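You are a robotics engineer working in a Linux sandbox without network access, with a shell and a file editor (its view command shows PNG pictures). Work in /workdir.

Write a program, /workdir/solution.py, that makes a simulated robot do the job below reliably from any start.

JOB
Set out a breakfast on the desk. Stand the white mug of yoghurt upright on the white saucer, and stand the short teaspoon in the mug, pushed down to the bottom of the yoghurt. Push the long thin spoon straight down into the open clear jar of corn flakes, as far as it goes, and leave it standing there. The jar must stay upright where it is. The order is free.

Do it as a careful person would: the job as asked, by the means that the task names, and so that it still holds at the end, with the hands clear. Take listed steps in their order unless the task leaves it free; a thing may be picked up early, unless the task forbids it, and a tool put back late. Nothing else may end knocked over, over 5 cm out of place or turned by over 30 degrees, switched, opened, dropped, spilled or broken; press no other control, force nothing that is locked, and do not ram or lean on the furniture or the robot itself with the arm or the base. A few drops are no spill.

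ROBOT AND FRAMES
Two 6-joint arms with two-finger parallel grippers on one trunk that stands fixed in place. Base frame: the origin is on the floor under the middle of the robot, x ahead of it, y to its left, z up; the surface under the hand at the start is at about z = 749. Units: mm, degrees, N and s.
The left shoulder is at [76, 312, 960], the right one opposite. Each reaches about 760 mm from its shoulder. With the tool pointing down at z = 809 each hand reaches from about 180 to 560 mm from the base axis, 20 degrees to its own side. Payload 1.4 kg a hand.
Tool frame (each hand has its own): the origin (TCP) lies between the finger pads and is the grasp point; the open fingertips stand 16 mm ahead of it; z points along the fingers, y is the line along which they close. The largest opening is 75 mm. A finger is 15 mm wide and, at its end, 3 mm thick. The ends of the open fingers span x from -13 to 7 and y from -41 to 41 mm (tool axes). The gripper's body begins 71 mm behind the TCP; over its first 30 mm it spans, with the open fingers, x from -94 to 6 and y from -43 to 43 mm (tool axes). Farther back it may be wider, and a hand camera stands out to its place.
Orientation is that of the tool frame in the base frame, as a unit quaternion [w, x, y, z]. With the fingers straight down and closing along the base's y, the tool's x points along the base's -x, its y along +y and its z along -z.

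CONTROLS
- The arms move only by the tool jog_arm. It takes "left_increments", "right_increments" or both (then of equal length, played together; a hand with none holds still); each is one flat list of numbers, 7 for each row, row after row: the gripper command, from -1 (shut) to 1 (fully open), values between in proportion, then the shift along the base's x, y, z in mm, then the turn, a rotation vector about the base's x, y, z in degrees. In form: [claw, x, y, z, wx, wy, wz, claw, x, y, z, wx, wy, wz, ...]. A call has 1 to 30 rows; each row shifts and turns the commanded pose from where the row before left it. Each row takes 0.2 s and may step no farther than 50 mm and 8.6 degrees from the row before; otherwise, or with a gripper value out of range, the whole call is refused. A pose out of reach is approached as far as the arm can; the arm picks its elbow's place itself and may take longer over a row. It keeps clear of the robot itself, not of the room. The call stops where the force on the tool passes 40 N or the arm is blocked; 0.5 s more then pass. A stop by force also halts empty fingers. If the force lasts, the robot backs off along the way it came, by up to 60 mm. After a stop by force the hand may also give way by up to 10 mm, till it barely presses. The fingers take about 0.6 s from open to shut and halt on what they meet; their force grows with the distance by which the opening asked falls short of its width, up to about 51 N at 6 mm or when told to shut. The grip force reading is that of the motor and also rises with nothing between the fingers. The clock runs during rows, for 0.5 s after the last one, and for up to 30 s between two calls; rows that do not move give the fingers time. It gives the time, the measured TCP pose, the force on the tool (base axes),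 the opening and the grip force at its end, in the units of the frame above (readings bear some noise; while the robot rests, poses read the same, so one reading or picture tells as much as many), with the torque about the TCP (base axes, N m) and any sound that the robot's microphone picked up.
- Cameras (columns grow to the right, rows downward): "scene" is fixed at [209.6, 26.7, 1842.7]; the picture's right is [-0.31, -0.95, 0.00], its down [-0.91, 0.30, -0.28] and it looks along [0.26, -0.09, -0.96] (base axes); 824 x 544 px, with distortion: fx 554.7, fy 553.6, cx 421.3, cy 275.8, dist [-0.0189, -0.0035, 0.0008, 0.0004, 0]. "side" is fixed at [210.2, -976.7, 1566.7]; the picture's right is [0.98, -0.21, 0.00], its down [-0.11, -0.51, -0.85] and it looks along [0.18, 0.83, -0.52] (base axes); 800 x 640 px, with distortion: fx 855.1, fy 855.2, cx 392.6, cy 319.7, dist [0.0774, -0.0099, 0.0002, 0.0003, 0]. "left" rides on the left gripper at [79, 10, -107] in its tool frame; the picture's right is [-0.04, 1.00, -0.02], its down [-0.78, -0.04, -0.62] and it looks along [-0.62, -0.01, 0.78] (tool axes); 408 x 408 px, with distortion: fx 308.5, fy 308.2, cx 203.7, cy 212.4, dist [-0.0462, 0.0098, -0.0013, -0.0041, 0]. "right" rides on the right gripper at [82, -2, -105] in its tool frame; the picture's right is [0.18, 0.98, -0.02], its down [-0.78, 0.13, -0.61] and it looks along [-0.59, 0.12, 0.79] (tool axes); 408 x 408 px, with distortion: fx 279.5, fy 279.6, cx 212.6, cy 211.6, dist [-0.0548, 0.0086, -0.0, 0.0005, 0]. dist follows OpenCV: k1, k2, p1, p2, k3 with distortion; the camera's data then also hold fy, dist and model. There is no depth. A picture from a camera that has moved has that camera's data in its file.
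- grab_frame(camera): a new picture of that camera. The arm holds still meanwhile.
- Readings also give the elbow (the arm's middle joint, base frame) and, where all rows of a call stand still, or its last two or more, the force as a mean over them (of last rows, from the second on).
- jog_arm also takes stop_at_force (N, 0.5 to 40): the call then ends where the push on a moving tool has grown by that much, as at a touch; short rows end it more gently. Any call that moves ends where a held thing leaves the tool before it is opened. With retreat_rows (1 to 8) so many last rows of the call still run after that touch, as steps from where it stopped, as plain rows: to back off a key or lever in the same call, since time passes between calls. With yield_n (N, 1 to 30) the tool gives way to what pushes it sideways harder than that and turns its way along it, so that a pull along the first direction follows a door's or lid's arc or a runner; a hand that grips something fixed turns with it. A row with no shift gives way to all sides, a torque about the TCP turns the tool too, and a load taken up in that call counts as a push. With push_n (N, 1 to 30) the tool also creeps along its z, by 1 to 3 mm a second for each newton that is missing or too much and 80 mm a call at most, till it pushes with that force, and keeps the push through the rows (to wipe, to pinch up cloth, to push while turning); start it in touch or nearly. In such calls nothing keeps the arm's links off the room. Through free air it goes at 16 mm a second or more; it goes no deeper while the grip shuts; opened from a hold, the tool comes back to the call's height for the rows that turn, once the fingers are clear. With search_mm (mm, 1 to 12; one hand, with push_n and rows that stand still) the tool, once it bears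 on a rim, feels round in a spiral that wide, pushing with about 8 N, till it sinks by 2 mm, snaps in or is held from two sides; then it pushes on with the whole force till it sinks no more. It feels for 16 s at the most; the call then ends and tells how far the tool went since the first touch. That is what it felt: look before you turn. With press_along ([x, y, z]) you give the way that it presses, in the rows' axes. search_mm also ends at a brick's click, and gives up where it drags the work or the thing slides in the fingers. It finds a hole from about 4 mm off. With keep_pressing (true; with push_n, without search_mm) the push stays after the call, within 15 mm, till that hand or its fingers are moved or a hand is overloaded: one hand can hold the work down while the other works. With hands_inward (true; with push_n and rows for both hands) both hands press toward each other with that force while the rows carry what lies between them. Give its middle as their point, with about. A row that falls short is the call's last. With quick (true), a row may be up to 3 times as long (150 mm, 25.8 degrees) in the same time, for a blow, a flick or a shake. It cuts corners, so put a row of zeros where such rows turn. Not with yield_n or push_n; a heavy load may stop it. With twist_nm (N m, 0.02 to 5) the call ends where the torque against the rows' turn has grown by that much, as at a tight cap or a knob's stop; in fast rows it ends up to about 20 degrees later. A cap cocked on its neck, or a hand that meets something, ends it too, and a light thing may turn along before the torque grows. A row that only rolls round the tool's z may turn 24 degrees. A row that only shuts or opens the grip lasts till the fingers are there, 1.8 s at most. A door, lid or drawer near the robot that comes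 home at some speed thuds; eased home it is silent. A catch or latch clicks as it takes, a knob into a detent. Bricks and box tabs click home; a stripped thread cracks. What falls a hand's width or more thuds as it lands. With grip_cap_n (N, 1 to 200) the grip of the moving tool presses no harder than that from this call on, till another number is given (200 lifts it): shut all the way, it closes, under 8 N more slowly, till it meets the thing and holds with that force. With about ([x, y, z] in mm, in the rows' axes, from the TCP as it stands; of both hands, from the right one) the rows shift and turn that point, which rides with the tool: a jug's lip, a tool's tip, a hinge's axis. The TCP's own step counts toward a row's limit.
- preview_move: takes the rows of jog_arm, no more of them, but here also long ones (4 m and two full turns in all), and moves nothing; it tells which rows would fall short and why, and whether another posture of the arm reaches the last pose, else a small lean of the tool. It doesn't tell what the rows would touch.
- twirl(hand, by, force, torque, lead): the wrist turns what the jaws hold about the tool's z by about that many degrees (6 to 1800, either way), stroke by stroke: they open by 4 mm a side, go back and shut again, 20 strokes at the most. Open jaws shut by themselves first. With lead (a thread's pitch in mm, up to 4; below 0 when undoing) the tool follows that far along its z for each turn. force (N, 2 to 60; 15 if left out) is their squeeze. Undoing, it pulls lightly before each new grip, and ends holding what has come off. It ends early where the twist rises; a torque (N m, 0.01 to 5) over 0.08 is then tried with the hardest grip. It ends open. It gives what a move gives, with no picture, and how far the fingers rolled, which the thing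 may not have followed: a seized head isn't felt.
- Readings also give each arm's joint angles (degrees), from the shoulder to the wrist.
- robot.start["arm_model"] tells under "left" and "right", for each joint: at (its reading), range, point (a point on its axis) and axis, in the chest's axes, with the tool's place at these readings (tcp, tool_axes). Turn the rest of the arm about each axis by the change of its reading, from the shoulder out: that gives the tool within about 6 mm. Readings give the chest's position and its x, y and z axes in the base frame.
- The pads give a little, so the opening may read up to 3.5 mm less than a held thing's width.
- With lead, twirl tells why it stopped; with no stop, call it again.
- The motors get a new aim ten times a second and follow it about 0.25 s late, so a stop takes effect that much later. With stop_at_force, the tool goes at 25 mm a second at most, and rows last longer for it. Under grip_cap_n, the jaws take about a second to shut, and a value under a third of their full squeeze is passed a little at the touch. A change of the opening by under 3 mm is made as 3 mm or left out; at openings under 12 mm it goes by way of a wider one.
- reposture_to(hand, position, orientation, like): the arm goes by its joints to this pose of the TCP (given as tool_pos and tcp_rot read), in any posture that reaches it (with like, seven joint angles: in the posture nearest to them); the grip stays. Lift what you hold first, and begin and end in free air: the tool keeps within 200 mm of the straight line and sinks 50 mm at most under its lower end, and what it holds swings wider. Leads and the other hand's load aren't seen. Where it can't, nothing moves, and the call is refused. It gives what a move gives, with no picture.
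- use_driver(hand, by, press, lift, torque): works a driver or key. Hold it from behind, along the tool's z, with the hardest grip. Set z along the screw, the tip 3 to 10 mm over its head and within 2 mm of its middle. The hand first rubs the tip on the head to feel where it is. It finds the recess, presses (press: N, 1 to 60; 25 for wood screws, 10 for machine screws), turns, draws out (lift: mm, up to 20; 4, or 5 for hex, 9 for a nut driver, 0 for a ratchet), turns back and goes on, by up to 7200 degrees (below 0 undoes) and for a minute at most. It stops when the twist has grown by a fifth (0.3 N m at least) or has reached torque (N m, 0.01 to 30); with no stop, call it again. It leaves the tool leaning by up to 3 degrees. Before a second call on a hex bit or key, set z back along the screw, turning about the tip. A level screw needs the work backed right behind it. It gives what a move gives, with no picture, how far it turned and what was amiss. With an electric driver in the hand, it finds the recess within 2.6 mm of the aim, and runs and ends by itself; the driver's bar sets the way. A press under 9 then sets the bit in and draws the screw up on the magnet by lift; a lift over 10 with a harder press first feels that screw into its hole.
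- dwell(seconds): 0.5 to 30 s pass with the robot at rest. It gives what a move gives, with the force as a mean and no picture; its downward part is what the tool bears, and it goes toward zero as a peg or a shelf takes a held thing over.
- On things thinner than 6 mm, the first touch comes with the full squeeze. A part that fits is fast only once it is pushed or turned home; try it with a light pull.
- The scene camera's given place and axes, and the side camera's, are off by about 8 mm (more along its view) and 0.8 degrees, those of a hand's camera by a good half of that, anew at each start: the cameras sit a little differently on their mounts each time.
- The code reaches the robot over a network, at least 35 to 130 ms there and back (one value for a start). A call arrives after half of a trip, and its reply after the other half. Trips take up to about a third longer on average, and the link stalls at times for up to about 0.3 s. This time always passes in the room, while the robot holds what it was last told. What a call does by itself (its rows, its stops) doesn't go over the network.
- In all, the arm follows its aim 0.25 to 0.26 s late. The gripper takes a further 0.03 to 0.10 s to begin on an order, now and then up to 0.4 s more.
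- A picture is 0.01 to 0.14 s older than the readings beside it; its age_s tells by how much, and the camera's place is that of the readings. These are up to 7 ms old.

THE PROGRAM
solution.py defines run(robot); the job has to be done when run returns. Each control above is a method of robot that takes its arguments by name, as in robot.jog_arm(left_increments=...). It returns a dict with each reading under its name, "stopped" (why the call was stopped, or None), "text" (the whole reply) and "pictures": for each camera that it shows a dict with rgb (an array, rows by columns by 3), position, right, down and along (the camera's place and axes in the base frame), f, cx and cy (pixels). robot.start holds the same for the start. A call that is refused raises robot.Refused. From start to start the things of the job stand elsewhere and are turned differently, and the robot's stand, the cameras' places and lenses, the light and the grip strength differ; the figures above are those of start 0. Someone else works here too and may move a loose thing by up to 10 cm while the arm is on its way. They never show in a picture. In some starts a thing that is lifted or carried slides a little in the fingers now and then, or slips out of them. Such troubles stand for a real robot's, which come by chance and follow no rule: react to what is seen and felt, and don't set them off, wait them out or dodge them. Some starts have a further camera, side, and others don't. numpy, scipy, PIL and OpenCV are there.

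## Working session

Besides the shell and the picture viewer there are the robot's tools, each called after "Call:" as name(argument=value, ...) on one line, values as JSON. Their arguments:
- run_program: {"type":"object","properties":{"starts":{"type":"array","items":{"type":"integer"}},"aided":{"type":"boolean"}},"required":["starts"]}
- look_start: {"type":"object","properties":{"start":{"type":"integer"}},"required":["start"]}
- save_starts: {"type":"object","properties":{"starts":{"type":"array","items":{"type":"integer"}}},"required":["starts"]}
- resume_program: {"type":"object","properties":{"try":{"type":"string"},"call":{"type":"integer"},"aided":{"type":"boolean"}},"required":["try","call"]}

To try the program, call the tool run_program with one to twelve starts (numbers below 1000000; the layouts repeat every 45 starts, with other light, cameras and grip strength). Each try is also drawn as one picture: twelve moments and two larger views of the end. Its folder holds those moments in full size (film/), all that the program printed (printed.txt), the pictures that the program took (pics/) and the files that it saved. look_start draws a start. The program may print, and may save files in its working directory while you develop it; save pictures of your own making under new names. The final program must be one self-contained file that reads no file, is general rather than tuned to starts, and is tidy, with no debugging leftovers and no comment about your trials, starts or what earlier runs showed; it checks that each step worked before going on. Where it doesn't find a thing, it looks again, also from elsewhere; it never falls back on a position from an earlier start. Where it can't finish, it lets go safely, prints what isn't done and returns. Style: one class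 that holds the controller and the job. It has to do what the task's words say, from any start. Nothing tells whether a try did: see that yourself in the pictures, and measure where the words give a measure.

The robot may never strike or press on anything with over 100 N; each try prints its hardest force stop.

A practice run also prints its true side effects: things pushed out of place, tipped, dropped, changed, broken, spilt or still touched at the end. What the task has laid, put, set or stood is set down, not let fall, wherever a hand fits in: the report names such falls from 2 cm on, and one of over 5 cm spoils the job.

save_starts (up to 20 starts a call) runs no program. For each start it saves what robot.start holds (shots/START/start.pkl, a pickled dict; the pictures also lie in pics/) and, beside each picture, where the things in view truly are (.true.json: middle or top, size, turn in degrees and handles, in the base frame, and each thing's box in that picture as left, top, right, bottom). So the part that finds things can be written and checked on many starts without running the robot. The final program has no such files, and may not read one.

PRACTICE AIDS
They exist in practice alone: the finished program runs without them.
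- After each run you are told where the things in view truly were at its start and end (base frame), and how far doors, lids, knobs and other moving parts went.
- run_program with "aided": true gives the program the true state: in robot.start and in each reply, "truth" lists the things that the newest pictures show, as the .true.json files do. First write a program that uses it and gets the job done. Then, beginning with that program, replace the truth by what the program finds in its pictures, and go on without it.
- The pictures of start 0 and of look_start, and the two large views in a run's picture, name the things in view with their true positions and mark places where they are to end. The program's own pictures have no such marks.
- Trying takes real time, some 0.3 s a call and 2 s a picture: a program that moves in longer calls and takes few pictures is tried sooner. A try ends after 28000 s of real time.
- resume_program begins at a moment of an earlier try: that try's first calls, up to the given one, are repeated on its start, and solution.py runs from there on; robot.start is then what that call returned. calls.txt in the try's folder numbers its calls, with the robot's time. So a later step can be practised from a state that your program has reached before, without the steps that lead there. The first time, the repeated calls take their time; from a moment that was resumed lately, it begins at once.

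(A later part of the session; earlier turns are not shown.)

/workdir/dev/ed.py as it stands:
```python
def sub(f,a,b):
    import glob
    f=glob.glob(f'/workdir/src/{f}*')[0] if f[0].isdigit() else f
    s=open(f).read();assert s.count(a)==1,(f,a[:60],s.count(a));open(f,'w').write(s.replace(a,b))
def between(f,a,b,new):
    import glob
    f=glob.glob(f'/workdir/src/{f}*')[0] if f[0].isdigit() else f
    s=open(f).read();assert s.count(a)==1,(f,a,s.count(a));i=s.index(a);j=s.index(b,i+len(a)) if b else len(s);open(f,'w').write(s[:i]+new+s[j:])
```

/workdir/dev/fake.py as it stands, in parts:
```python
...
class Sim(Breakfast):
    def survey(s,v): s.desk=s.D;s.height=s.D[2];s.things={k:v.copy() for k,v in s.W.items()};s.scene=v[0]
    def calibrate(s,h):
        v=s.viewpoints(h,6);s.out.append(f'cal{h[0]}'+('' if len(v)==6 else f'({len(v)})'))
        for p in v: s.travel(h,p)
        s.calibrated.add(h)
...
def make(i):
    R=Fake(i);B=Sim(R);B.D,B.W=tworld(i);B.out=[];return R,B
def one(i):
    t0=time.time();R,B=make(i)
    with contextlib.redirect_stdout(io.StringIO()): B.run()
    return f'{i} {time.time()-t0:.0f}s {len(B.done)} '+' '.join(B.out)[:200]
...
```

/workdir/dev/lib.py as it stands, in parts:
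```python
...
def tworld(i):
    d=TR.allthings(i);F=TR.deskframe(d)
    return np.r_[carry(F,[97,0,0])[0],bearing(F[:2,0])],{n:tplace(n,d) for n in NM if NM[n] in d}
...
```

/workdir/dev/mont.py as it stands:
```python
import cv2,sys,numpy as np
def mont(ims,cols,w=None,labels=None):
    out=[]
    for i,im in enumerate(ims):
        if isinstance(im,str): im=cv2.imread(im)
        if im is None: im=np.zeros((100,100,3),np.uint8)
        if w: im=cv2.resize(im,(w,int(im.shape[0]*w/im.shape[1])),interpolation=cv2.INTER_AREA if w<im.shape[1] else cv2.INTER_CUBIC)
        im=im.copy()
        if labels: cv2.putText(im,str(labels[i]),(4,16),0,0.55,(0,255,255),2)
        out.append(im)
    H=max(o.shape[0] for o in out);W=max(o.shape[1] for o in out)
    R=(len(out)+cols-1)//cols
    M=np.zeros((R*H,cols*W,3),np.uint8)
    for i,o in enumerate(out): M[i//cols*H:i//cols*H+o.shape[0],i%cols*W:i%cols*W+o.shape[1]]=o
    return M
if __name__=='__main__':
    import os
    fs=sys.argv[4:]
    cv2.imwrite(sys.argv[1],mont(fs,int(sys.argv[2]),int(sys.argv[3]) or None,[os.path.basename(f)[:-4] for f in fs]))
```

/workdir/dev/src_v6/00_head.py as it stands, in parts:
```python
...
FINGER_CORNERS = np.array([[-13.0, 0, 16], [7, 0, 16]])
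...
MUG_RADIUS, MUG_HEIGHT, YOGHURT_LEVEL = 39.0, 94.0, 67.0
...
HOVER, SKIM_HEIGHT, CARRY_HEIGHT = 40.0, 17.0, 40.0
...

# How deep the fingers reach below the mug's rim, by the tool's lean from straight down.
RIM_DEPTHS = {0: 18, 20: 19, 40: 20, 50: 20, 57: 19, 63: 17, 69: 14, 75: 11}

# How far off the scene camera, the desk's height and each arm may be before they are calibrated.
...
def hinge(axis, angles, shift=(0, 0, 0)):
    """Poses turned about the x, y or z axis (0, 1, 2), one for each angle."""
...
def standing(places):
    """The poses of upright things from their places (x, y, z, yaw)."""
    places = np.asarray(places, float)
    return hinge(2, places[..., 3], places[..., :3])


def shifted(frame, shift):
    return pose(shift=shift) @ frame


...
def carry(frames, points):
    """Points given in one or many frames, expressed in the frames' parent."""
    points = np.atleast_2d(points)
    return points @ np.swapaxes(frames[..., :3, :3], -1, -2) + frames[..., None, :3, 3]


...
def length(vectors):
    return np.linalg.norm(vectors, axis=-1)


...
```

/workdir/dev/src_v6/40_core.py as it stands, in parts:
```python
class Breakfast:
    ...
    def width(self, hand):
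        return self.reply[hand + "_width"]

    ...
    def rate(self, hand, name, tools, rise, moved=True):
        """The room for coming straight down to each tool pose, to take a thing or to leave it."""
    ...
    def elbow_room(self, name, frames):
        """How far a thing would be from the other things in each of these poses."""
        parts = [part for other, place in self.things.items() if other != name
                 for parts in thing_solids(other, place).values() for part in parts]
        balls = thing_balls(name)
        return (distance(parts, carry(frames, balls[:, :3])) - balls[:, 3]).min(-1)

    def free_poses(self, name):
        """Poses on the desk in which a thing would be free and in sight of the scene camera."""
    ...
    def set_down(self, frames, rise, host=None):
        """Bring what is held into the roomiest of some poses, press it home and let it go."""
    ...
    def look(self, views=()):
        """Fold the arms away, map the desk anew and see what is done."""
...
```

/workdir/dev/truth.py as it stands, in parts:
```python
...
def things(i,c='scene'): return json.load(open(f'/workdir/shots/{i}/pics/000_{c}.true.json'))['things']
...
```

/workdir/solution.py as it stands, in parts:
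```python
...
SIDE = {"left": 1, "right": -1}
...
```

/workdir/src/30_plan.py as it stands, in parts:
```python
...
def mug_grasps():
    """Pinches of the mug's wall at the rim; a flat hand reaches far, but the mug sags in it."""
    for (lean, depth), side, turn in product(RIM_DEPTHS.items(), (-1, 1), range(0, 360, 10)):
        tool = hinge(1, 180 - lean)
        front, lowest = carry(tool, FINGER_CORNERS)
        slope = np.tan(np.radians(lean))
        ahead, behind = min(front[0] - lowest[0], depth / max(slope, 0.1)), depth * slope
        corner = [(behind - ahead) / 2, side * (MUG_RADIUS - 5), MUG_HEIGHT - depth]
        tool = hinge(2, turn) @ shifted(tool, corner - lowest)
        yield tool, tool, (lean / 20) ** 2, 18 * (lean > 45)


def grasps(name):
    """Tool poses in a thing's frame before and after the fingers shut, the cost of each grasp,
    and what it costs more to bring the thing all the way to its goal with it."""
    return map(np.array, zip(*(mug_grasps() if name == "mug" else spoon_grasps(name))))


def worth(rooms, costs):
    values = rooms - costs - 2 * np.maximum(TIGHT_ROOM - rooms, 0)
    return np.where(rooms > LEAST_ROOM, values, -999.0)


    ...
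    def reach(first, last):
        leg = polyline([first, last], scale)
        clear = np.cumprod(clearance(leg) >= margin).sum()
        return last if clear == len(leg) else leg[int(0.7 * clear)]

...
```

```bash
cd /workdir; sed -n 290,530p src/40_core.py; cat src/10_kin.py
```

```text
            some = rows[first:first + 30].ravel().tolist()
            self.reply = self.robot.jog_arm(**{hand + "_increments": some})
            if self.reply["stopped"]:
                self.aim[hand] = self.joints(hand)
                raise RuntimeError(self.reply["stopped"])
        if self.held and self.width(self.held.hand) < 1.5:
            raise RuntimeError(f"the {self.held.name} is not in the fingers")

    def grip(self, hand, opening):
        self.opening[hand] = opening
        self.jog(hand, self.aim[hand], rest=3)

    def travel(self, hand, joints, pace=1.0):
        """Go to a posture by a way that is clear."""
        room = self.room(hand)
        for margin in (35, 22, 12):
            path = route(self.joints(hand), joints, room, JOINT_SCALE, margin)
            if path is not None:
                return self.jog(hand, path[1:], pace)
        raise RuntimeError(f"no clear way for the {hand} arm")

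    def step(self, hand, tool):
        """Add to the aim what the joints lack of a pose, which makes up for friction and load."""
        lack = joints_for(self.arm[hand], tool) - self.joints(hand)
        self.jog(hand, self.aim[hand] + lack, 0.4)
        self.note("   step", self.tool(hand)[:3, 3] - tool[:3, 3], turn_between(tool, self.tool(hand)), "z %.1f" % (self.tool(hand)[2, 3] - self.height), self.reply[hand + "_contact_force"], self.width(hand))

    def settle(self, hand, tool, within=2.0):
        for _ in range(5):
            now = self.tool(hand)
            if max(length((now - tool)[:3, 3]), 2.5 * length(turn_between(now, tool))) < within:
                break
            self.step(hand, tool)

    def slide(self, hand, tool, goal, firmness=40):
        """Follow the vertical through a pose to a height above it. False if the tool stalls over
        so many mm of aim on the way, or comes to press hard."""
        way, stalled = np.sign(goal - self.above(hand, tool)), 0
        while way * (goal - (height := self.above(hand, tool))) > 2:
            stride = min(np.clip(height / 2, 6, 18) if way < 0 else 18, abs(goal - height))
            self.step(hand, shifted(tool, (height + way * stride) * UP))
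            stalled = max(stalled + stride - 1.5 * way * (self.above(hand, tool) - height), 0)
            pressing = self.reply[hand + "_contact_force"][2] > HARD_FORCE
            if stalled > (3 if pressing else firmness):
                return False
        return True

    def bear(self, hand, force, point=FINGER_CORNERS[1]):
        """Aim so that the soft joints lift a point of the tool with a force, or press it down."""
        joints = self.joints(hand)
        heights = carry(tool_pose(self.arm[hand], joints + np.eye(7, 6)), point)[:, 0, 2]
        self.jog(hand, joints + force * np.degrees(heights[:6] - heights[6]) * JOINT_GIVE, 0.4)

    def glide(self, hand, goal, lowest):
        """Carry the mug upright and as low as it can go, until it is above a pose."""
        hold = self.held.hold
        start, end = (np.r_[frame[:2, 3], bearing(frame[:2, 0])]
                      for frame in (self.tool(hand) @ inverse(hold), goal))
        end[2] = start[2] + wrapped(end[2] - start[2])
        flat_things = ["saucer", "lid", *set(SPOON_LENGTH) - self.done]

        def tools(places):
            return standing(np.insert(places, 2, self.height + height, axis=1)) @ hold

        for height, margin in product(sorted({lowest, CARRY_HEIGHT, 90, 180}), (22, 14, 8)):
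            room = self.room(hand, ["desk"] + flat_things * (height >= CARRY_HEIGHT))
            path = route(start, end, lambda places: room(joints_for(self.arm[hand], tools(places))),
                         np.array([80.0, 80, 25]), margin)
            if path is not None:
                self.slide(hand, tools(path)[0], 0, 60)
                for tool in tools(path[::-3][::-1]):
                    self.settle(hand, tool, 8)
                return
        raise RuntimeError("no clear way for the mug")

    def park(self, hand):
        """Fold an arm where it hides the least of the desk from the scene camera."""
        postures = np.array([[turn, *fold, 0, 0] for turn in range(-60, 61, 15) for fold in FOLDS])
        sights = [self.sight(hand, posture, desk_spots(self.desk, 40, 0)) for posture in postures]
        values = (np.minimum(self.room(hand)(postures), 60) + 300 * np.array(sights)
                  - abs(postures[:, 0] - 20 * SIDE[hand]) / 15)
        self.travel(hand, postures[values.argmax()])
        self.parked.add(hand)

    # The job.

    def pick(self, plan):
        """Come down on a thing, pinch it and lift it a little."""
        name, hand = plan.name, plan.hand
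        hover = shifted(plan.origin @ plan.take, HOVER * UP)
        self.grip(hand, OPENING)
        self.travel(hand, joints_for(self.arm[hand], hover))
        self.settle(hand, hover, 3)
        self.confirm(set(FLOORS) & set(self.things))
        self.close_look(hand, name)
        tool = standing(self.things[name]) @ plan.take
        if not self.slide(hand, tool, 0 if name == "mug" else 10):
            self.slide(hand, tool, HOVER, 120)
            raise RuntimeError(f"the fingers don't get down to the {name}")
        if name in SPOON_LENGTH:
            self.slide(hand, tool, -14, 8)
            self.bear(hand, -TOUCH_FORCE)
        self.note("down", self.above(hand, tool))
        self.held = plan
        del self.things[name]
        self.grip(hand, 0)
        self.note("shut", self.width(hand), self.reply[hand + "_gripper_force"])
        width = self.width(hand)
        if not 3 < width < (12.5 if plan.final and name in SPOON_LENGTH else 24):
            self.release(HOVER)
            raise RuntimeError(f"the fingers have no proper hold of the {name}")
        self.bear(hand, MUG_WEIGHT if name == "mug" else 0, inverse(plan.hold)[:3, 3])
        self.slide(hand, tool, SKIM_HEIGHT if name == "mug" else HOVER, 120)
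        self.view(hand)
        if plan.final and self.width(hand) < 0.6 * width:
            raise RuntimeError(f"the {name} is sliding out of the fingers")

    def set_down(self, frames, rise, host=None):
        """Bring what is held into the roomiest of some poses, press it home and let it go."""
        name, hand, hold = self.held.name, self.held.hand, self.held.hold
        hosts = {host, GOALS.get(host)} & set(self.things)
        postures = joints_for(self.arm[hand], shifted(frames @ hold, rise * UP))
        twists = 0.1 * abs(postures[:, 4]) + 0.02 * abs(postures[:, 5] - self.joints(hand)[5])
        values = worth(self.rate(hand, name, frames @ hold, rise), twists)
        for k, watched in product(np.flatnonzero(values > -90), hosts):
            outline = bulk(watched, self.things[watched])[0]
            values[k] += 25 * min(self.sight(hand, postures[k], outline), 0.3)
        frame = frames[values.argmax()]
        tool = frame @ hold
        if name == "mug":
            self.glide(hand, frame, CARRY_HEIGHT if self.held.final else SKIM_HEIGHT)
        else:
            self.travel(hand, joints_for(self.arm[hand], shifted(tool, rise * UP)), 0.8)
        self.settle(hand, shifted(tool, rise * UP), 3)
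        if hosts:
            self.confirm(hosts)
        self.view(hand)
        if not self.slide(hand, tool, 10) and self.above(hand, tool) > 25:
            self.slide(hand, tool, rise, 120)
            raise RuntimeError(f"the {name} meets something on its way down")
        self.slide(hand, tool, -25, 20 if name == "mug" else 10)
        if host and name in SPOON_LENGTH:
            self.note("touch", self.above(hand, tool))
            self.bear(hand, -PLUNGE_FORCE)
        self.note("bottom", self.above(hand, tool))
        self.bear(hand, 0)
        self.settle(hand, shifted(tool, self.above(hand, tool) * UP), 2.5)
        self.view(hand)
        self.release(max(rise, HOVER))

    def release(self, rise):
        """Open the hand if the thing is still in it, and draw the fingers up and away."""
        plan, self.held = self.held, None
        tool = self.tool(plan.hand)
        frame = tool @ inverse(plan.hold)
        if frame[2, 0] < -0.9:
            top = carry(frame, [-SPOON_LENGTH[plan.name] / 2, 0, 0])[0]
            self.things[f"standing {plan.name}"] = np.r_[top[:2], self.height, 0]
        else:
            self.things[plan.name] = np.r_[frame[:2, 3], self.height, bearing(frame[:2, 0])]
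        if self.width(plan.hand) > 1.5:
            self.grip(plan.hand, OPENING)
        self.slide(plan.hand, tool, rise)

    def put_back(self):
        """Free the hand after a step has gone wrong."""
        plan = self.held
        if self.width(plan.hand) > 1.5:
            try:
                self.set_down(plan.origin[None], min(plan.rise, HOVER))
            except RuntimeError:
                if self.held and self.width(plan.hand) > 1.5:
                    self.slide(plan.hand, self.tool(plan.hand), -400, 30)
        if self.held:
            self.release(HOVER)

    def look(self, views=()):
        """Fold the arms away, map the desk anew and see what is done."""
        for hand in SIDE:
            if hand not in self.parked:
                self.park(hand)
        self.survey([self.view("scene"), *views])
        self.done -= set(SPOON_LENGTH) & set(self.things)
        if {"mug", "saucer"} <= set(self.things):
            offset = length((self.things["mug"] - self.things["saucer"])[:2])
            self.note("mug off saucer", offset)
            seated = offset < WELL_PLAY * (2 if "teaspoon" in self.done else 1)
            self.done = self.done | {"mug"} if seated else self.done - {"mug"}

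    def advance(self, name):
        """Take the next step that brings a thing toward its goal."""
        needed = {name, GOALS[name]}
        if needed - set(self.things):
            self.look([view for hand in SIDE for view in self.calibrate(hand)])
        for missing in needed - set(self.things):
            self.setbacks[name] += 5
            raise RuntimeError(f"the {missing} is nowhere to be seen")
        plan = max(self.plans(name), key=lambda one: one.worth)
        self.note("plan", name, plan.hand, plan.final, plan.worth, plan.take[:3, 2], plan.take[:3, 3])
        if plan.worth < (-90 if self.setbacks[name] else -10):
            self.setbacks[name] += 2
            raise RuntimeError(f"no hand has room to bring the {name} to the {GOALS[name]}")
        if plan.hand not in self.calibrated:
            self.calibrate(plan.hand)
            return
        self.failed.append(plan)
        self.pick(plan)
        self.set_down(plan.frames, plan.rise, GOALS[name] if plan.final else None)
        self.failed.clear()
        if plan.final:
            self.done.add(name)

    def next_thing(self):
        """What to work on: the teaspoon waits for the mug, and what keeps failing waits a while."""
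        todo = [name for name in GOALS
                if name not in self.done and self.setbacks[name] < MOST_SETBACKS]
        ready = [name for name in todo if GOALS[name] not in todo]
        return min(ready, key=lambda name: self.setbacks[name] // 3, default=None)

    def note(self, *words):
        pass

    def run(self):
        self.survey(self.first_views[:1])
        for rounds_left in range(MOST_ROUNDS, 0, -1):
            name = None
            try:
                if self.held:
                    self.put_back()
                self.look()
                name = self.next_thing()
                if name is None or rounds_left <= 3:
                    break
                self.advance(name)
            except (RuntimeError, ValueError, cv2.error, self.robot.Refused) as trouble:
                self.note("TROUBLE", trouble)
                self.setbacks[name] += 1
                print(f"Taking a new look: {trouble}")
        for name in GOALS:
            if name not in self.done:
                print(f"Not done: the {name} has not been brought to the {GOALS[name]}.")

def arm_model(hand, errors):
    """An arm with given errors of its base, its joint readings and its tool."""
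    shoulder = np.array([60.0, 300.0 * SIDE[hand], SHOULDER_Z])
    return SimpleNamespace(base=pose(errors[:3], shoulder + errors[3:6]), offsets=errors[6:12],
                           tool=pose(errors[12:15], WRIST_TO_TCP + errors[15:]))


def link_frames(arm, joints):
    """The frames of an arm's six links at these joint readings; the last is the tool frame."""
    frames, frame = [], arm.base
    for k, offset in enumerate(((0, 0, 0),) + LINKS):
        frame = frame @ hinge(JOINT_AXES[k], joints[..., k] + arm.offsets[k], offset)
        frames.append(frame)
    frames[-1] = frame @ arm.tool
    return frames


def tool_pose(arm, joints):
    return link_frames(arm, joints)[-1]


def joints_for(arm, tools):
    """The elbow-up joint readings for tool poses; out of reach, the elbow is beyond its limit."""
    wrists = inverse(arm.base) @ tools @ inverse(arm.tool)
    swing = bearing(wrists[..., :2, 3])
    local = hinge(2, -swing) @ wrists
    yaw = -np.degrees(np.arcsin(np.clip(local[..., 1, 2], -1, 1)))
    pitch = np.arctan2(local[..., 0, 2], local[..., 2, 2]) % (2 * np.pi)
    roll = bearing((hinge(0, -yaw) @ hinge(1, -np.degrees(pitch)) @ local)[..., :2, 0])
    out = local[..., 0, 3] - LINKS[0][0] - LINKS[3][2] * np.sin(pitch)
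    up = local[..., 2, 3] - LINKS[3][2] * np.cos(pitch)
    upper, fore = length(LINKS[1]), length(LINKS[2])
    cosine = (out ** 2 + up ** 2 - upper ** 2 - fore ** 2) / (2 * upper * fore)
    bend = np.arccos(np.clip(cosine, -1, 1))
    shoulder = np.arctan2(out, up) - np.arctan2(fore * np.sin(bend), upper + fore * np.cos(bend))
    elbow = bend - np.arctan2(LINKS[2][0], LINKS[2][2])
    lifts = np.degrees([shoulder, elbow, pitch - shoulder - elbow])
    return np.stack([swing, *lifts, yaw, roll], -1) - arm.offsets


def joint_room(joints):
    """Degrees left to the nearest joint limit; negative where a posture is impossible."""
    return np.minimum(joints - JOINT_MIN, JOINT_MAX - joints).min(-1)


def finger_balls(opening):
    """Balls (x, y, z, radius) that fill the two fingers, in the tool frame."""
    finger = np.vstack([chain((4, 2, 13, 3), (-8, 2, 13, 3), 3),
                        chain((3, 3, 5, 4), (-14, 3, 5, 4), 3),
                        chain((2, 4, -5, 5), (-22, 4, -5, 5), 4),
                        chain((-1, 7, -18, 8), (-31, 6, -20, 7), 4),
                        chain((-4, 10, -34, 11), (-45, 9, -38, 10), 3),
                        chain((-7, 13, -54, 15), (-72, 11, -58, 14), 4)])
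    finger[:, 1] += opening / 2
    return np.vstack([finger, finger * [1, -1, 1, 1]])


def arm_balls(arm, joints, tips):
    """Balls that fill the arm, the hand with its camera, and the tips given in the tool frame."""
    links = ([(0, 0, -15, 48)],
             np.vstack([chain((0, 0, 0, 45), (0, 0, 210, 42), 5), [(0, 0, 264, 55)]]),
             np.vstack([[(-45, 0, 35, 52)], chain((-60, 0, 85, 42), (-60, 0, 205, 34), 4)]),
             [(0, 0, 0, 42), (-35, 0, 40, 34), (-68, 0, 74, 42)],
             chain((0, 0, -15, 34), (0, 0, 60, 33), 4),
             np.vstack([lattice([-10, -44, -78], [-26, 0, 26], [-82], [19]), [(90, 0, -117, 26)],
                        chain((0, 0, -126, 11), (68, 0, -120, 13), 5)]),
             tips)
    frames, placed = link_frames(arm, joints), []
    for frame, balls in zip(frames + frames[-1:], map(np.array, links)):
        centres = carry(frame, balls[:, :3])
        placed.append(np.concatenate([centres, 0 * centres[..., :1] + balls[:, 3:]], -1))
    return np.concatenate(placed[:5], -2), placed[5], placed[6]
```

```bash
cd /workdir/dev; cat g22.py; echo ------; cat fake.py; echo -----; cat final.py; echo ----; cat tail.py; echo ----; cat ends.py; echo; cat ed.py
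```

```text
from fake import *
def G(lean,depth,back=0,step=5):
    out=[]
    for side,turn in product((-1,1),range(0,360,step)):
        tool = hinge(1, 180 - lean);front, lowest = carry(tool, FINGER_CORNERS);slope = np.tan(np.radians(lean))
        ahead, behind = min(front[0] - lowest[0], depth / max(slope, 0.1)), depth * slope
        out.append(hinge(2, turn) @ shifted(tool, [(behind - ahead) / 2-back, side * (MUG_RADIUS - 5), MUG_HEIGHT - depth] - lowest))
    return np.array(out)
R,B=make(19);B.survey(B.first_views[:1]);B.look();m=B.things['mug'].copy()
for ld in ((69,14,0,10),(75,11,0,10),(69,14),(75,11),(63,12),(66,12),(69,11),(72,11),(66,12,4),(69,11,4),(72,11,4),(75,10,4),(78,9,4)):
    o=[]
    for dx in (-10,-5,0,5,10,15,20):
        B.things['mug']=m+[dx,0,0,0];o.append(int(B.rate('right','mug',standing(B.things['mug'])@G(*ld),HOVER,moved=False).max()))
    print(ld,o)
------
from lib import *
import io,contextlib
class Fake:
    class Refused(Exception): pass
    def __init__(s,i):
        s.start=TR.load(i);s.r=dict(s.start);s.T={h:TR.read_pose(s.start,h) for h in SIDE};s.n=0;s.rows=0
    def grab_frame(s,camera): return s.start
    def jog_arm(s,**k):
        s.n+=1
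        for h in SIDE:
            for r in np.reshape(k.get(h+'_increments',[]),(-1,7)):
                T=s.T[h];s.T[h]=pose(r[4:],T[:3,3]+r[1:4])@shifted(T,-T[:3,3]);s.rows+=1
                s.r[h+'_width']=max(10,(r[0]+1)*37.5)
            q=joints_for(arm_model(h,0*ARM_DOUBT),s.T[h])
            q[[0,4,5]]*=-SIDE[h];q[4]+=90;s.r[h+'_joint angles']=np.insert(q,2,0)
        s.r['stopped']=None;return dict(s.r)
class Sim(Breakfast):
    def survey(s,v): s.desk=s.D;s.height=s.D[2];s.things={k:v.copy() for k,v in s.W.items()};s.scene=v[0]
    def calibrate(s,h):
        v=s.viewpoints(h,6);s.out.append(f'cal{h[0]}'+('' if len(v)==6 else f'({len(v)})'))
        for p in v: s.travel(h,p)
        s.calibrated.add(h)
    def confirm(s,names):
        if s.held:
            n=sorted(names)[-1];s.out.append('v%d'%np.isfinite(outline_votes(s.view('scene'),n,s.things[n])).sum())
    def close_look(s,h,n): pass
    def slide(s,h,t,g,f=0): return super().slide(h,t,max(g,0),99)
    def release(s,rise):
        p=s.held;super().release(rise)
        if p.name not in s.things: del s.W[p.name];s.W['standing '+p.name]=s.things['standing '+p.name]
        else: s.W[p.name]=s.things[p.name]+[0,0,9*p.final,0]
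    def glide(s,h,g,l):
        z=[];st=s.step
        s.step=lambda h,t:(st(h,t),z.append((t@inverse(s.held.hold))[2,3]-s.height))
        try: super().glide(h,g,l)
        finally: del s.step
        if z and max(z)>l+8: s.out.append('HIGH%d'%max(z))
    def note(s,*w):
        if w[0]=='plan' and w[2] in s.calibrated: s.out.append(f'|{w[1][0]}{w[2][0].upper()}{"" if w[3] else "~"}{w[4]:.0f}')
        if w[0]=='TROUBLE': s.out.append(f'!{w[1]}')
def make(i):
    R=Fake(i);B=Sim(R);B.D,B.W=tworld(i);B.out=[];return R,B
def one(i):
    t0=time.time();R,B=make(i)
    with contextlib.redirect_stdout(io.StringIO()): B.run()
    return f'{i} {time.time()-t0:.0f}s {len(B.done)} '+' '.join(B.out)[:200]
if __name__=='__main__':
    from multiprocessing import Pool
    for o in Pool(2).imap(one,[int(a) for a in sys.argv[1:]] or [i for i in TR.STARTS if i<45]): print(o,flush=True)
-----
import glob,re
parts=[open(f).read().strip('\n') for f in sorted(glob.glob('/workdir/src/*.py'))]+['def run(robot):\n    Breakfast(robot).run()']
s='\n\n\n'.join(parts)+'\n'
s=s.replace('    def note(self, *words):\n        pass\n\n','')
s=re.sub(r'(?m)^ +self\.note\(.*\n','',s);s=re.sub(r'(?m)^ +self\.view\(hand\)\n','',s)
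assert 'note' not in s and max(map(len,s.split('\n')))<=100 and '\n\n\n\n' not in s
open('/workdir/solution.py','w').write(s);print(s.count('\n'),'lines')
----

import pickle,time,traceback
from copy import deepcopy
def run(robot):
    np.set_printoptions(precision=1,suppress=True,linewidth=200);f=open('log.txt','w',buffering=1);LOG=[('start',robot.start,None)];JOG=[]
    NM={'saucer':'saucer','lid':'corn flakes jar cap','mug':'diner mug','timer':'kitchen timer','jar':'corn flakes jar','fan':'desk fan','long spoon':'soda spoon','teaspoon':'teaspoon'}
    class Proxy:
        start=robot.start;Refused=robot.Refused;n=0;truth={}
        def jog_arm(s,**k):
            s.n+=1;r=robot.jog_arm(**k);h=list(k)[0].split('_')[0]
            JOG.append((s.n,h,B.aim[h].copy(),len(k[h+'_increments'])//7,{a:b for a,b in r.items() if a.startswith(h)},B.held and B.held.name));return r
        def grab_frame(s,camera):
            s.n+=1;r=robot.grab_frame(camera=camera)
            s.truth={t['name']:t for t in r.get('truth',[])}
            LOG.append((camera,r,deepcopy({k:v for k,v in vars(B).items() if k in('reply','arm','mount','height','desk','things','held','done','opening','calibrated')}|{'cam':B.scene.camera,'n':s.n})))
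            if B.held and NM[B.held.name] in s.truth:
                t=s.truth[NM[B.held.name]];F=B.tool(B.held.hand)@inverse(B.held.hold)
                B.note('  truth',camera,t['centre'],t['yaw'],t['tilt'],t['foot_top_z'],'model',carry(F,[16.5,0,47] if B.held.name=='mug' else [0,0,2.5])[0],F[:3,0]*100)
            return r
    class Dev(Breakfast):
        def note(s,*w): print(f'[{P.n} {s.reply["time"]:.0f}s]',*[round(float(x),2) if isinstance(x,(float,np.floating)) else x for x in w],file=f)
        def survey(s,*a):
            t0=time.time();super().survey(*a);o=[]
            for n,p in s.things.items():
                t=P.truth.get(NM.get(n))
                if t is None: o.append(f'{n}@{p}');continue
                c=np.array(t['handles'][0][:2] if n=='fan' else t['centre'][:2])
                if n=='mug': c=c-16.5*ring(1,0,t['yaw'],t['yaw'],1)[0,:2]
                o.append(f'{n}{p[:2]-c}')
            s.note('survey %.1fs z %.1f'%(time.time()-t0,s.height),*o)
    P=Proxy();B=Dev(P)
    import io,contextlib
    try:
        with contextlib.redirect_stdout(f): B.run()
    except Exception: B.note(traceback.format_exc());print('CRASH')
    pickle.dump(LOG,open('log.pkl','wb'));pickle.dump(JOG,open('jog.pkl','wb'))
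----
import sys,glob,json,cv2,numpy as np
from mont import mont
ims=[];lab=[]
for a in sys.argv[2:]:
    s,x,y=a.split(',');d=f'/workdir/runs/{sys.argv[1]}_start{s}'
    f=sorted(glob.glob(d+'/pics/*scene.png'))[-1];c=json.load(open(f[:-3]+'json'));im=cv2.imread(f)
    p=np.array([float(x),float(y),830])-c['position'];z=p@c['along'];u=(c['cx']+c['f']*(p@c['right'])/z,c['cy']+c['f']*(p@c['down'])/z);h=int(c['f']*480/z)
    ims.append(cv2.getRectSubPix(im,(h,h),u));lab.append(s)
cv2.imwrite('m1.png',mont(ims,5,300,lab))

def sub(f,a,b):
    import glob
    f=glob.glob(f'/workdir/src/{f}*')[0] if f[0].isdigit() else f
    s=open(f).read();assert s.count(a)==1,(f,a[:60],s.count(a));open(f,'w').write(s.replace(a,b))
def between(f,a,b,new):
    import glob
    f=glob.glob(f'/workdir/src/{f}*')[0] if f[0].isdigit() else f
    s=open(f).read();assert s.count(a)==1,(f,a,s.count(a));i=s.index(a);j=s.index(b,i+len(a)) if b else len(s);open(f,'w').write(s[:i]+new+s[j:])
```

```bash
cd /workdir/dev; ls ../shots | tr '\n' ' '; echo; cat lib.py; cat ../runs/043_start446509/printed.txt; python3 -c "
for s in [446509,1999,19+45*1000,19+45*2000,19+45*3000,19+45*4000,19+45*5000]: print(s,s%45)"
```

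```text
0 1 10 1000 1001 1002 1003 1004 1005 1006 1007 1008 1009 1010 1011 1012 1013 1014 1015 1016 1017 1018 1019 1020 1021 1022 1023 1024 1025 1026 1027 1028 1029 1030 1031 1032 1033 1034 1035 1036 1037 1038 1039 1040 1041 1042 1043 1044 1045 1046 1047 1048 1049 1050 1051 1052 1053 1054 1055 1056 1057 1059 1063 11 12 13 14 15 16 17 18 19 1999 2 20 21 22 23 24 25 26 27 28 29 3 30 3000 3001 3002 3003 3004 3005 3006 3007 3008 3009 3010 3011 3012 3013 3014 3015 3016 3017 3018 3019 3020 3021 3022 3023 3024 3025 3026 3027 3028 3029 3030 3031 3032 3033 3034 3035 3036 3037 3039 3041 3042 3043 3044 3045 3046 3047 3048 3049 3050 3051 3052 3053 3054 3055 3056 3057 3058 3059 3060 3061 3062 3063 3064 3065 3066 3067 3068 3069 3070 3071 3072 3073 3074 3075 3076 3077 3078 3079 3080 3081 3082 3084 3086 3087 3088 3089 3090 3091 3092 3093 3094 3095 3096 3097 3098 3099 31 3100 3101 3102 3103 3104 3105 3106 3107 3108 3109 3110 3111 3112 3113 3114 3115 3116 3117 3118 3119 3120 3121 3122 3123 3124 3125 3126 3127 3129 3131 3132 3133 3134 3135 3136 3137 3138 3139 3140 3141 3142 3143 3144 3145 32 33 34 35 36 37 38 39 4 40 41 42 43 44 45 5 6 65 68 7 70 8 83 9 
import sys,time,pickle,glob,os
sys.path.insert(0,'/workdir/dev')
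import truth as TR
from mont import mont
for f in sorted(glob.glob('/workdir/src/*.py')): exec(compile(open(f).read(),f,'exec'))
cv2.setNumThreads(1)
np.set_printoptions(precision=1,suppress=True,linewidth=170)
NM={'saucer':'saucer','lid':'corn flakes jar cap','mug':'diner mug','timer':'kitchen timer','jar':'corn flakes jar','fan':'desk fan','long spoon':'soda spoon','teaspoon':'teaspoon'}
def tplace(n,d):
    t=d.get(NM[n])
    if t is None: return None
    p=np.array([*t['centre'][:2],t['foot_top_z'][0],t['yaw']])
    if n=='mug': p[:3]=carry(standing(p),[-16.5,0,0])[0]
    if n=='fan': p[:2]=t['handles'][0][:2];p[3]-=90
    return p
def tworld(i):
    d=TR.allthings(i);F=TR.deskframe(d)
    return np.r_[carry(F,[97,0,0])[0],bearing(F[:2,0])],{n:tplace(n,d) for n in NM if NM[n] in d}
def logs(pat):
    for d in sorted(glob.glob(f'/workdir/runs/{pat}')):
        if os.path.exists(d+'/log.pkl'): yield os.path.basename(d).replace('start',''),pickle.load(open(d+'/log.pkl','rb'))
def restore(L,st):
    B=Breakfast(SimpleNamespace(start=L[0][1]));vars(B).update({k:v for k,v in st.items() if k not in('cam','n')});B.scene.camera=st['cam'];return B
def truth(r): return {t['name']:t for t in r.get('truth',[])}
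def draw(p,v,X,flip,col=(0,255,0),k=2,im=None):
    if im is None: im=cv2.resize(p['rgb'][...,::-1],None,fx=k,fy=k,interpolation=cv2.INTER_CUBIC)
    for u in project(v,X): cv2.circle(im,tuple(np.int32(np.round((u+.5)*k-.5)).tolist()),1,col,-1)
    return im[::-1,::-1].copy() if flip else im
def svload(f):
    p,C,hid,desk,T=pickle.load(open(f,'rb'));v=make_view(p);v.camera=C;v.hidden=hid;return p,v,desk,T
Taking a new look: no hand has room to bring the mug to the saucer
Taking a new look: no hand has room to bring the mug to the saucer
Taking a new look: no hand has room to bring the mug to the saucer
Taking a new look: no hand has room to bring the mug to the saucer
Taking a new look: no hand has room to bring the mug to the saucer
Not done: the mug has not been brought to the saucer.
446509 19
1999 19
45019 19
90019 19
135019 19
180019 19
225019 19
```

Call:
save_starts(starts=[446509,45019,90019,135019,180019,225019])

```text
shots/446509: start.pkl, pics/000_scene.true.json, pics/000_right.true.json, pics/000_left.true.json, pics/000_side.true.json
shots/45019: start.pkl, pics/000_scene.true.json, pics/000_right.true.json, pics/000_left.true.json, pics/000_side.true.json
shots/90019: start.pkl, pics/000_scene.true.json, pics/000_right.true.json, pics/000_left.true.json, pics/000_side.true.json
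shots/135019: start.pkl, pics/000_scene.true.json, pics/000_right.true.json, pics/000_left.true.json, pics/000_side.true.json
shots/180019: start.pkl, pics/000_scene.true.json, pics/000_right.true.json, pics/000_left.true.json, pics/000_side.true.json
shots/225019: start.pkl, pics/000_scene.true.json, pics/000_right.true.json, pics/000_left.true.json, pics/000_side.true.json
```

```bash
cd /workdir/dev; export OMP_NUM_THREADS=1 OPENBLAS_NUM_THREADS=1; cat > g24.py <<'E'
from fake import *
for i in [s for s in map(int,os.listdir('../shots')) if s%45==19]:
    D,W=tworld(i);print(i,D,W['mug'],W['saucer'][:2],W['fan'][:2])
print(tworld(446509))
E
python3 g24.py; python3 fake.py 19 1999 446509 45019 90019 135019 180019 225019 1009 1054
```

```text
1009 [584.7 -16.6 746.   -4.5] [759.  -77.6 746.  -97. ] [ 583. -123.] [713. 322.]
446509 [584.7 -16.6 746.   -4.5] [759.  -77.6 746.  -97. ] [ 583. -123.] [713. 322.]
3124 [584.7 -16.6 746.   -4.5] [759.  -77.6 746.  -97. ] [ 583. -123.] [713. 322.]
225019 [584.7 -16.6 746.   -4.5] [759.  -77.6 746.  -97. ] [ 583. -123.] [713. 322.]
180019 [584.7 -16.6 746.   -4.5] [759.  -77.6 746.  -97. ] [ 583. -123.] [713. 322.]
90019 [584.7 -16.6 746.   -4.5] [759.  -77.6 746.  -97. ] [ 583. -123.] [713. 322.]
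45019 [584.7 -16.6 746.   -4.5] [759.  -77.6 746.  -97. ] [ 583. -123.] [713. 322.]
19 [584.7 -16.6 746.   -4.5] [759.  -77.6 746.  -97. ] [ 583. -123.] [713. 322.]
3034 [584.7 -16.6 746.   -4.5] [759.  -77.6 746.  -97. ] [ 583. -123.] [713. 322.]
1999 [584.7 -16.6 746.   -4.5] [759.  -77.6 746.  -97. ] [ 583. -123.] [713. 322.]
1054 [584.7 -16.6 746.   -4.5] [759.  -77.6 746.  -97. ] [ 583. -123.] [713. 322.]
135019 [584.7 -16.6 746.   -4.5] [759.  -77.6 746.  -97. ] [ 583. -123.] [713. 322.]
3079 [584.7 -16.6 746.   -4.5] [759.  -77.6 746.  -97. ] [ 583. -123.] [713. 322.]
(array([584.7, -16.6, 746. ,  -4.5]), {'saucer': array([ 583., -123.,  746.,   45.]), 'lid': array([758.,  81., 746., 122.]), 'mug': array([759. , -77.6, 746. , -97. ]), 'timer': array([ 469., -339.,  746.,  -43.]), 'jar': array([615.,  65., 746.,  61.]), 'fan': array([ 713.,  322.,  746., -231.]), 'long spoon': array([ 465.,  163.,  746., -113.]), 'teaspoon': array([ 374., -150.,  746.,   95.])})
19 11s 3 call |lL~22 |lL28 v38 !no hand has room to bring the mug to the saucer calr |mR~-16 |mR29 v18 |tR28 v34
1999 11s 3 call |lL~22 |lL28 v40 !no hand has room to bring the mug to the saucer calr |mR~-16 |mR29 v34 |tR28 v64
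446509 12s 3 call |lL~22 |lL28 v28 !no hand has room to bring the mug to the saucer calr |mR~-16 |mR29 v34 |tR28 v46
45019 12s 3 call |lL~22 |lL28 v23 !no hand has room to bring the mug to the saucer calr |mR~-16 |mR29 v42 |tR28 v64
90019 11s 3 call |lL~22 |lL28 v41 !no hand has room to bring the mug to the saucer calr |mR~-16 |mR29 v36 |tR28 v64
135019 12s 3 call |lL~22 |lL28 v39 !no hand has room to bring the mug to the saucer calr |mR~-16 |mR29 v6 |tR28 v30
180019 12s 3 call |lL~22 |lL28 v32 !no hand has room to bring the mug to the saucer calr |mR~-16 |mR29 v20 |tR28 v48
225019 13s 3 call |lL~22 |lL28 v41 !no hand has room to bring the mug to the saucer calr |mR~-16 |mR29 v10 |tR28 v62
1009 12s 3 call |lL~22 |lL28 v38 !no hand has room to bring the mug to the saucer calr |mR~-16 |mR29 v18 |tR28 v40
1054 12s 3 call |lL~22 |lL28 v19 !no hand has room to bring the mug to the saucer calr |mR~-16 |mR29 v44 |tR28 v64
```

View /workdir/shots/446509/pics/000_scene.png

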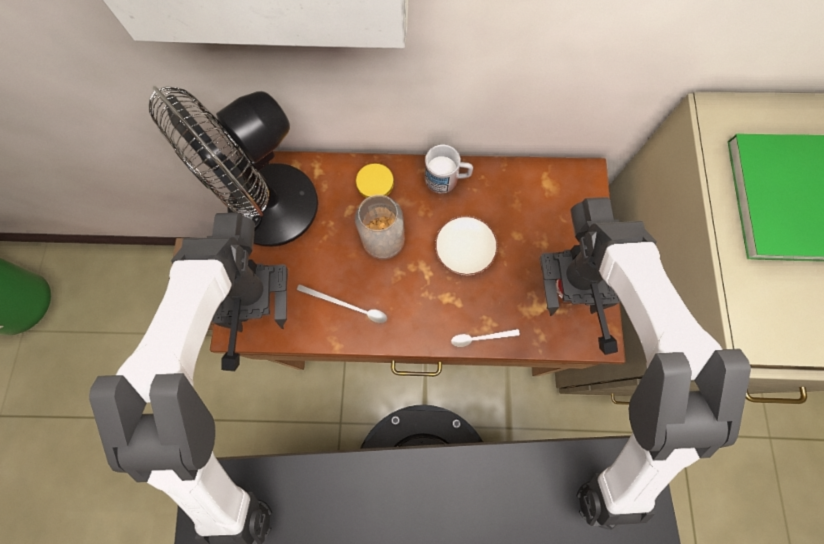

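```bash
cd /workdir/dev; export OMP_NUM_THREADS=1 OPENBLAS_NUM_THREADS=1; cat > e60.py <<'E'
from ed import *
sub('00','''# How deep the fingers reach below the mug's rim, by the tool's lean from straight down.
RIM_DEPTHS = {0: 18, 20: 19, 40: 20, 50: 20, 57: 19, 63: 17, 69: 14, 75: 11}
''','''# Pinches of the mug: the tool's lean from straight down, how deep the fingers reach below the rim,
# and how far short of the mug's middle they stop, which gains reach.
RIM_PINCHES = ((0, 18, 0), (20, 19, 0), (40, 20, 0), (50, 20, 0), (57, 19, 0), (63, 17, 0),
               (69, 14, 0), (75, 11, 0), (66, 12, 4), (69, 11, 4))
''')
between('30','''    for (lean, depth), side, turn in product(RIM_DEPTHS''','''

def grasps(name)''','''    for (lean, depth, short), side, turn in product(RIM_PINCHES, (-1, 1), range(0, 360, 10)):
        tool = hinge(1, 180 - lean)
        front, lowest = carry(tool, FINGER_CORNERS)
        slope = np.tan(np.radians(lean))
        ahead, behind = min(front[0] - lowest[0], depth / max(slope, 0.1)), depth * slope
        corner = [(behind - ahead) / 2, side * (MUG_RADIUS - 5), MUG_HEIGHT - depth]
        hold = shifted(tool, corner - lowest)
        yield (hinge(2, turn) @ shifted(hold, (-short, 0, 0)), hinge(2, turn) @ hold,
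               (lean / 20) ** 2 + 2 * short, 18 * (lean > 45))
''')
sub('40','''        """Free the hand after a step has gone wrong."""
        plan = self.held
        if self.width(plan.hand) > 1.5:
            try:
                self.set_down(plan.origin[None], min(plan.rise, HOVER))
''','''        """Free the hand after a step has gone wrong; a mug that had no footing gets a new one."""
        plan, frames = self.held, self.held.origin[None]
        if plan.name == "mug" and self.elbow_room("mug", plan.origin) < 0:
            frames = self.free_poses("mug")
            frames = frames[length((frames - plan.origin)[:, :3, 3]).argsort()[:240]]
        if self.width(plan.hand) > 1.5:
            try:
                self.set_down(frames, min(plan.rise, HOVER))
''')
E
python3 e60.py; cat > g25.py <<'E'
from fake import *
R,B=make(19);B.survey(B.first_views[:1]);B.look();W={k:v.copy() for k,v in B.things.items()};D=B.desk.copy()
takes,holds,costs,_=grasps('mug')
for dz in (-8,0,8):
  for dy in (-8,0,8):
    o=[]
    for dx in (-10,-5,0,5,10,15,20):
        d=np.array([dx,dy,dz,0]);B.things={k:v+d for k,v in W.items()};B.desk=D+d
        r=B.rate('right','mug',standing(B.things['mug'])@takes,HOVER,moved=False);k=worth(r,costs).argmax()
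        o.append(f'{r.max():3.0f}/{r[k]:3.0f}:{RIM_PINCHES[k//72][0]},{RIM_PINCHES[k//72][1]}')
    print(dz,dy,*o)
E
python3 g25.py
```

```text
-8 -8  21/ 21:63,17  20/ 20:66,12  20/ 20:66,12  20/ 20:66,12  13/ 13:69,11  13/ 13:69,11  -7/-99:0,18
-8 0  20/ 20:63,17  20/ 20:66,12  20/ 20:66,12  17/ 17:66,12  13/ 13:69,11  -7/-99:0,18 -99/-99:0,18
-8 8  20/ 20:66,12  20/ 20:66,12  20/ 20:66,12  13/ 13:69,11  13/ 13:69,11  -7/-99:0,18 -99/-99:0,18
0 -8  21/ 21:63,17  20/ 20:66,12  20/ 20:66,12  20/ 20:66,12  13/ 13:69,11   9/  9:69,11  -7/-99:0,18
0 0  20/ 12:63,17  20/ 20:66,12  20/ 20:66,12  13/ 13:69,11  13/ 13:69,11  -7/-99:0,18 -99/-99:0,18
0 8  20/ 20:66,12  20/ 20:66,12  20/ 20:66,12  13/ 13:69,11  11/ 11:69,11  -7/-99:0,18 -99/-99:0,18
8 -8  21/ 21:63,17  20/ 20:66,12  20/ 20:66,12  20/ 20:66,12  13/ 13:69,11   5/  5:69,11  -7/-99:0,18
8 0  20/ 20:66,12  20/ 20:66,12  20/ 20:66,12  13/ 13:69,11  13/ 13:69,11  -7/-99:0,18 -99/-99:0,18
8 8  20/ 20:66,12  20/ 20:66,12  20/ 20:66,12  13/ 13:69,11  -7/-99:0,18 -99/-99:0,18 -99/-99:0,18
```

```bash
cd /workdir/dev; export OMP_NUM_THREADS=1 OPENBLAS_NUM_THREADS=1; cat > e61.py <<'E'
from ed import *
sub('40','''            self.setbacks[name] += 2
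''','''            self.setbacks[name] += 2
            for hand in sorted(set(SIDE) - self.calibrated):
                self.calibrate(hand)
''')
E
python3 e61.py; python3 fake.py | cut -c1-150; cd ..; cat src/*.py dev/tail.py > solution.py
```

```text
0 14s 3 call |lL~16 |lL28 v19 calr |mR26 v34 |tR28 v38
1 13s 3 call calr(1) !no hand has room to bring the long spoon to the jar |mR~14 |mR30 v30 |tR~20 |tR28 v30 |lR~-29 |lL~-9 |lL28 v30
2 8s 3 call |lL28 v22 calr |mR26 v32 |tR28 v38
3 8s 3 calr |lR~9 call |lL25 v39 |mR~15 |mR26 v22 |tL19 v44
4 12s 3 call |lL26 v23 calr |mR~17 |mR30 v10 |tL~21 |tL28 v46
5 13s 3 call |lL20 v39 calr |mR~17 |mR29 v24 |tR18 v64
6 7s 3 call |lL28 v22 calr |mR26 v36 |tR~21 |tR28 v44
7 14s 3 call |lL~20 |lL28 v40 calr |mR~16 |mR30 v22 |tR28 v56
8 11s 3 call |lL16 v35 calr |mR~2 |mR29 v20 |tL~21 |tL28 v42
9 5s 3 calr |lR~1 |lR28 v40 |mR26 v40 |tR28 v64
10 17s 3 call |lL~22 |lL28 v35 calr |mR~17 |mR30 v30 |tR28 v64
11 7s 3 call |lL23 v18 calr |mR26 v52 |tR28 v48
12 10s 3 call |lL~5 |lL16 v41 calr |mR~15 |mR30 v26 |tR11 v64
13 5s 3 calr |lR20 v20 |mR~15 |mR29 v8 |tR28 v54
14 13s 3 call |lL~22 |lL28 v39 calr |mR~14 |mR30 v34 |tL28 v52
15 7s 3 call |lL~22 |lL28 v22 calr |mR26 v46 |tR~21 |tR28 v64
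16 9s 3 call |lL~4 |lL27 v21 calr |mR26 v38 |tL~21 |tR28 v48
17 9s 3 call |lL21 v23 calr |mR26 v26 |tR28 v38
18 6s 3 calr |lR18 v32 |mR~17 |mR30 v14 |tR26 v62
19 9s 3 call |lL~22 |lL28 v38 calr |mR~-5 |mR29 v18 |tR28 v34
20 6s 3 call |lL~10 |lL27 v20 |mL25 v16 |tL~21 |tL28 v58
21 13s 3 call |lL~22 |lL28 v24 calr |mR~15 |mR29 v44 |tR~21 |tR28 v52
22 8s 3 call calr |lL~22 |lR28 v42 |mR26 v36 |tR~21 |tR28 v54
24 7s 3 calr |lR28 v36 |mR~17 |mR30 v30 |tR~18 |tR28 v52
26 12s 3 call |lL14 v35 calr |mR26 v52 |tL~21 |tR28 v64
27 13s 3 call |lL~22 |lL28 v22 calr |mR~15 |mR30 v36 |tR28 v64
28 4s 3 calr |lR19 v40 |mR26 v52 |tR28 v64
29 11s 3 call |lL26 v41 calr |mR~15 |mR29 v30 |tL~21 |tR28 v54
30 9s 3 call |lL20 v40 calr |mR26 v32 |tR28 v52
31 15s 3 call |lL~8 |lL15 v37 calr |mR~17 |mR29 v20 |tL19 v54
32 8s 3 call |lL~17 |lL28 v30 calr |mR26 v38 |tR28 v56
33 10s 3 call |lL24 v38 calr |mR~13 |mR29 v16 |tR28 v30
34 9s 3 call |lL26 v24 |mL~13 calr |mR26 v24 |tL~21 |tL28 v40
35 5s 3 calr |lR21 v28 |mR26 v46 |tR~21 |tR28 v30
36 11s 3 call |lL24 v20 calr |mR~17 |mR30 v38 |tR28 v64
37 6s 3 calr |lR~9 |lR28 v39 |mR26 v46 |tR~21 |tR28 v54
38 5s 3 calr |lR~22 |lR28 v40 |mR26 v36 |tR26 v32
39 10s 3 call |lL25 v20 calr |mR~12 |mR29 v52 |tR28 v36
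40 13s 3 call |lL28 v24 calr |mR~17 |mR29 v52 |tR24 v32
41 13s 3 call |lL26 v39 calr |mR~17 |mR29 v20 |tR28 v50
42 8s 3 calr |lR23 v40 |mR~17 |mR30 v22 |tR28 v64
43 13s 3 call |lL~16 |lL24 v21 calr |mR~15 |mR29 v40 |tR21 v46
44 9s 3 call |lL~14 |lL28 v39 calr |mR26 v34 |tR15 v62
```

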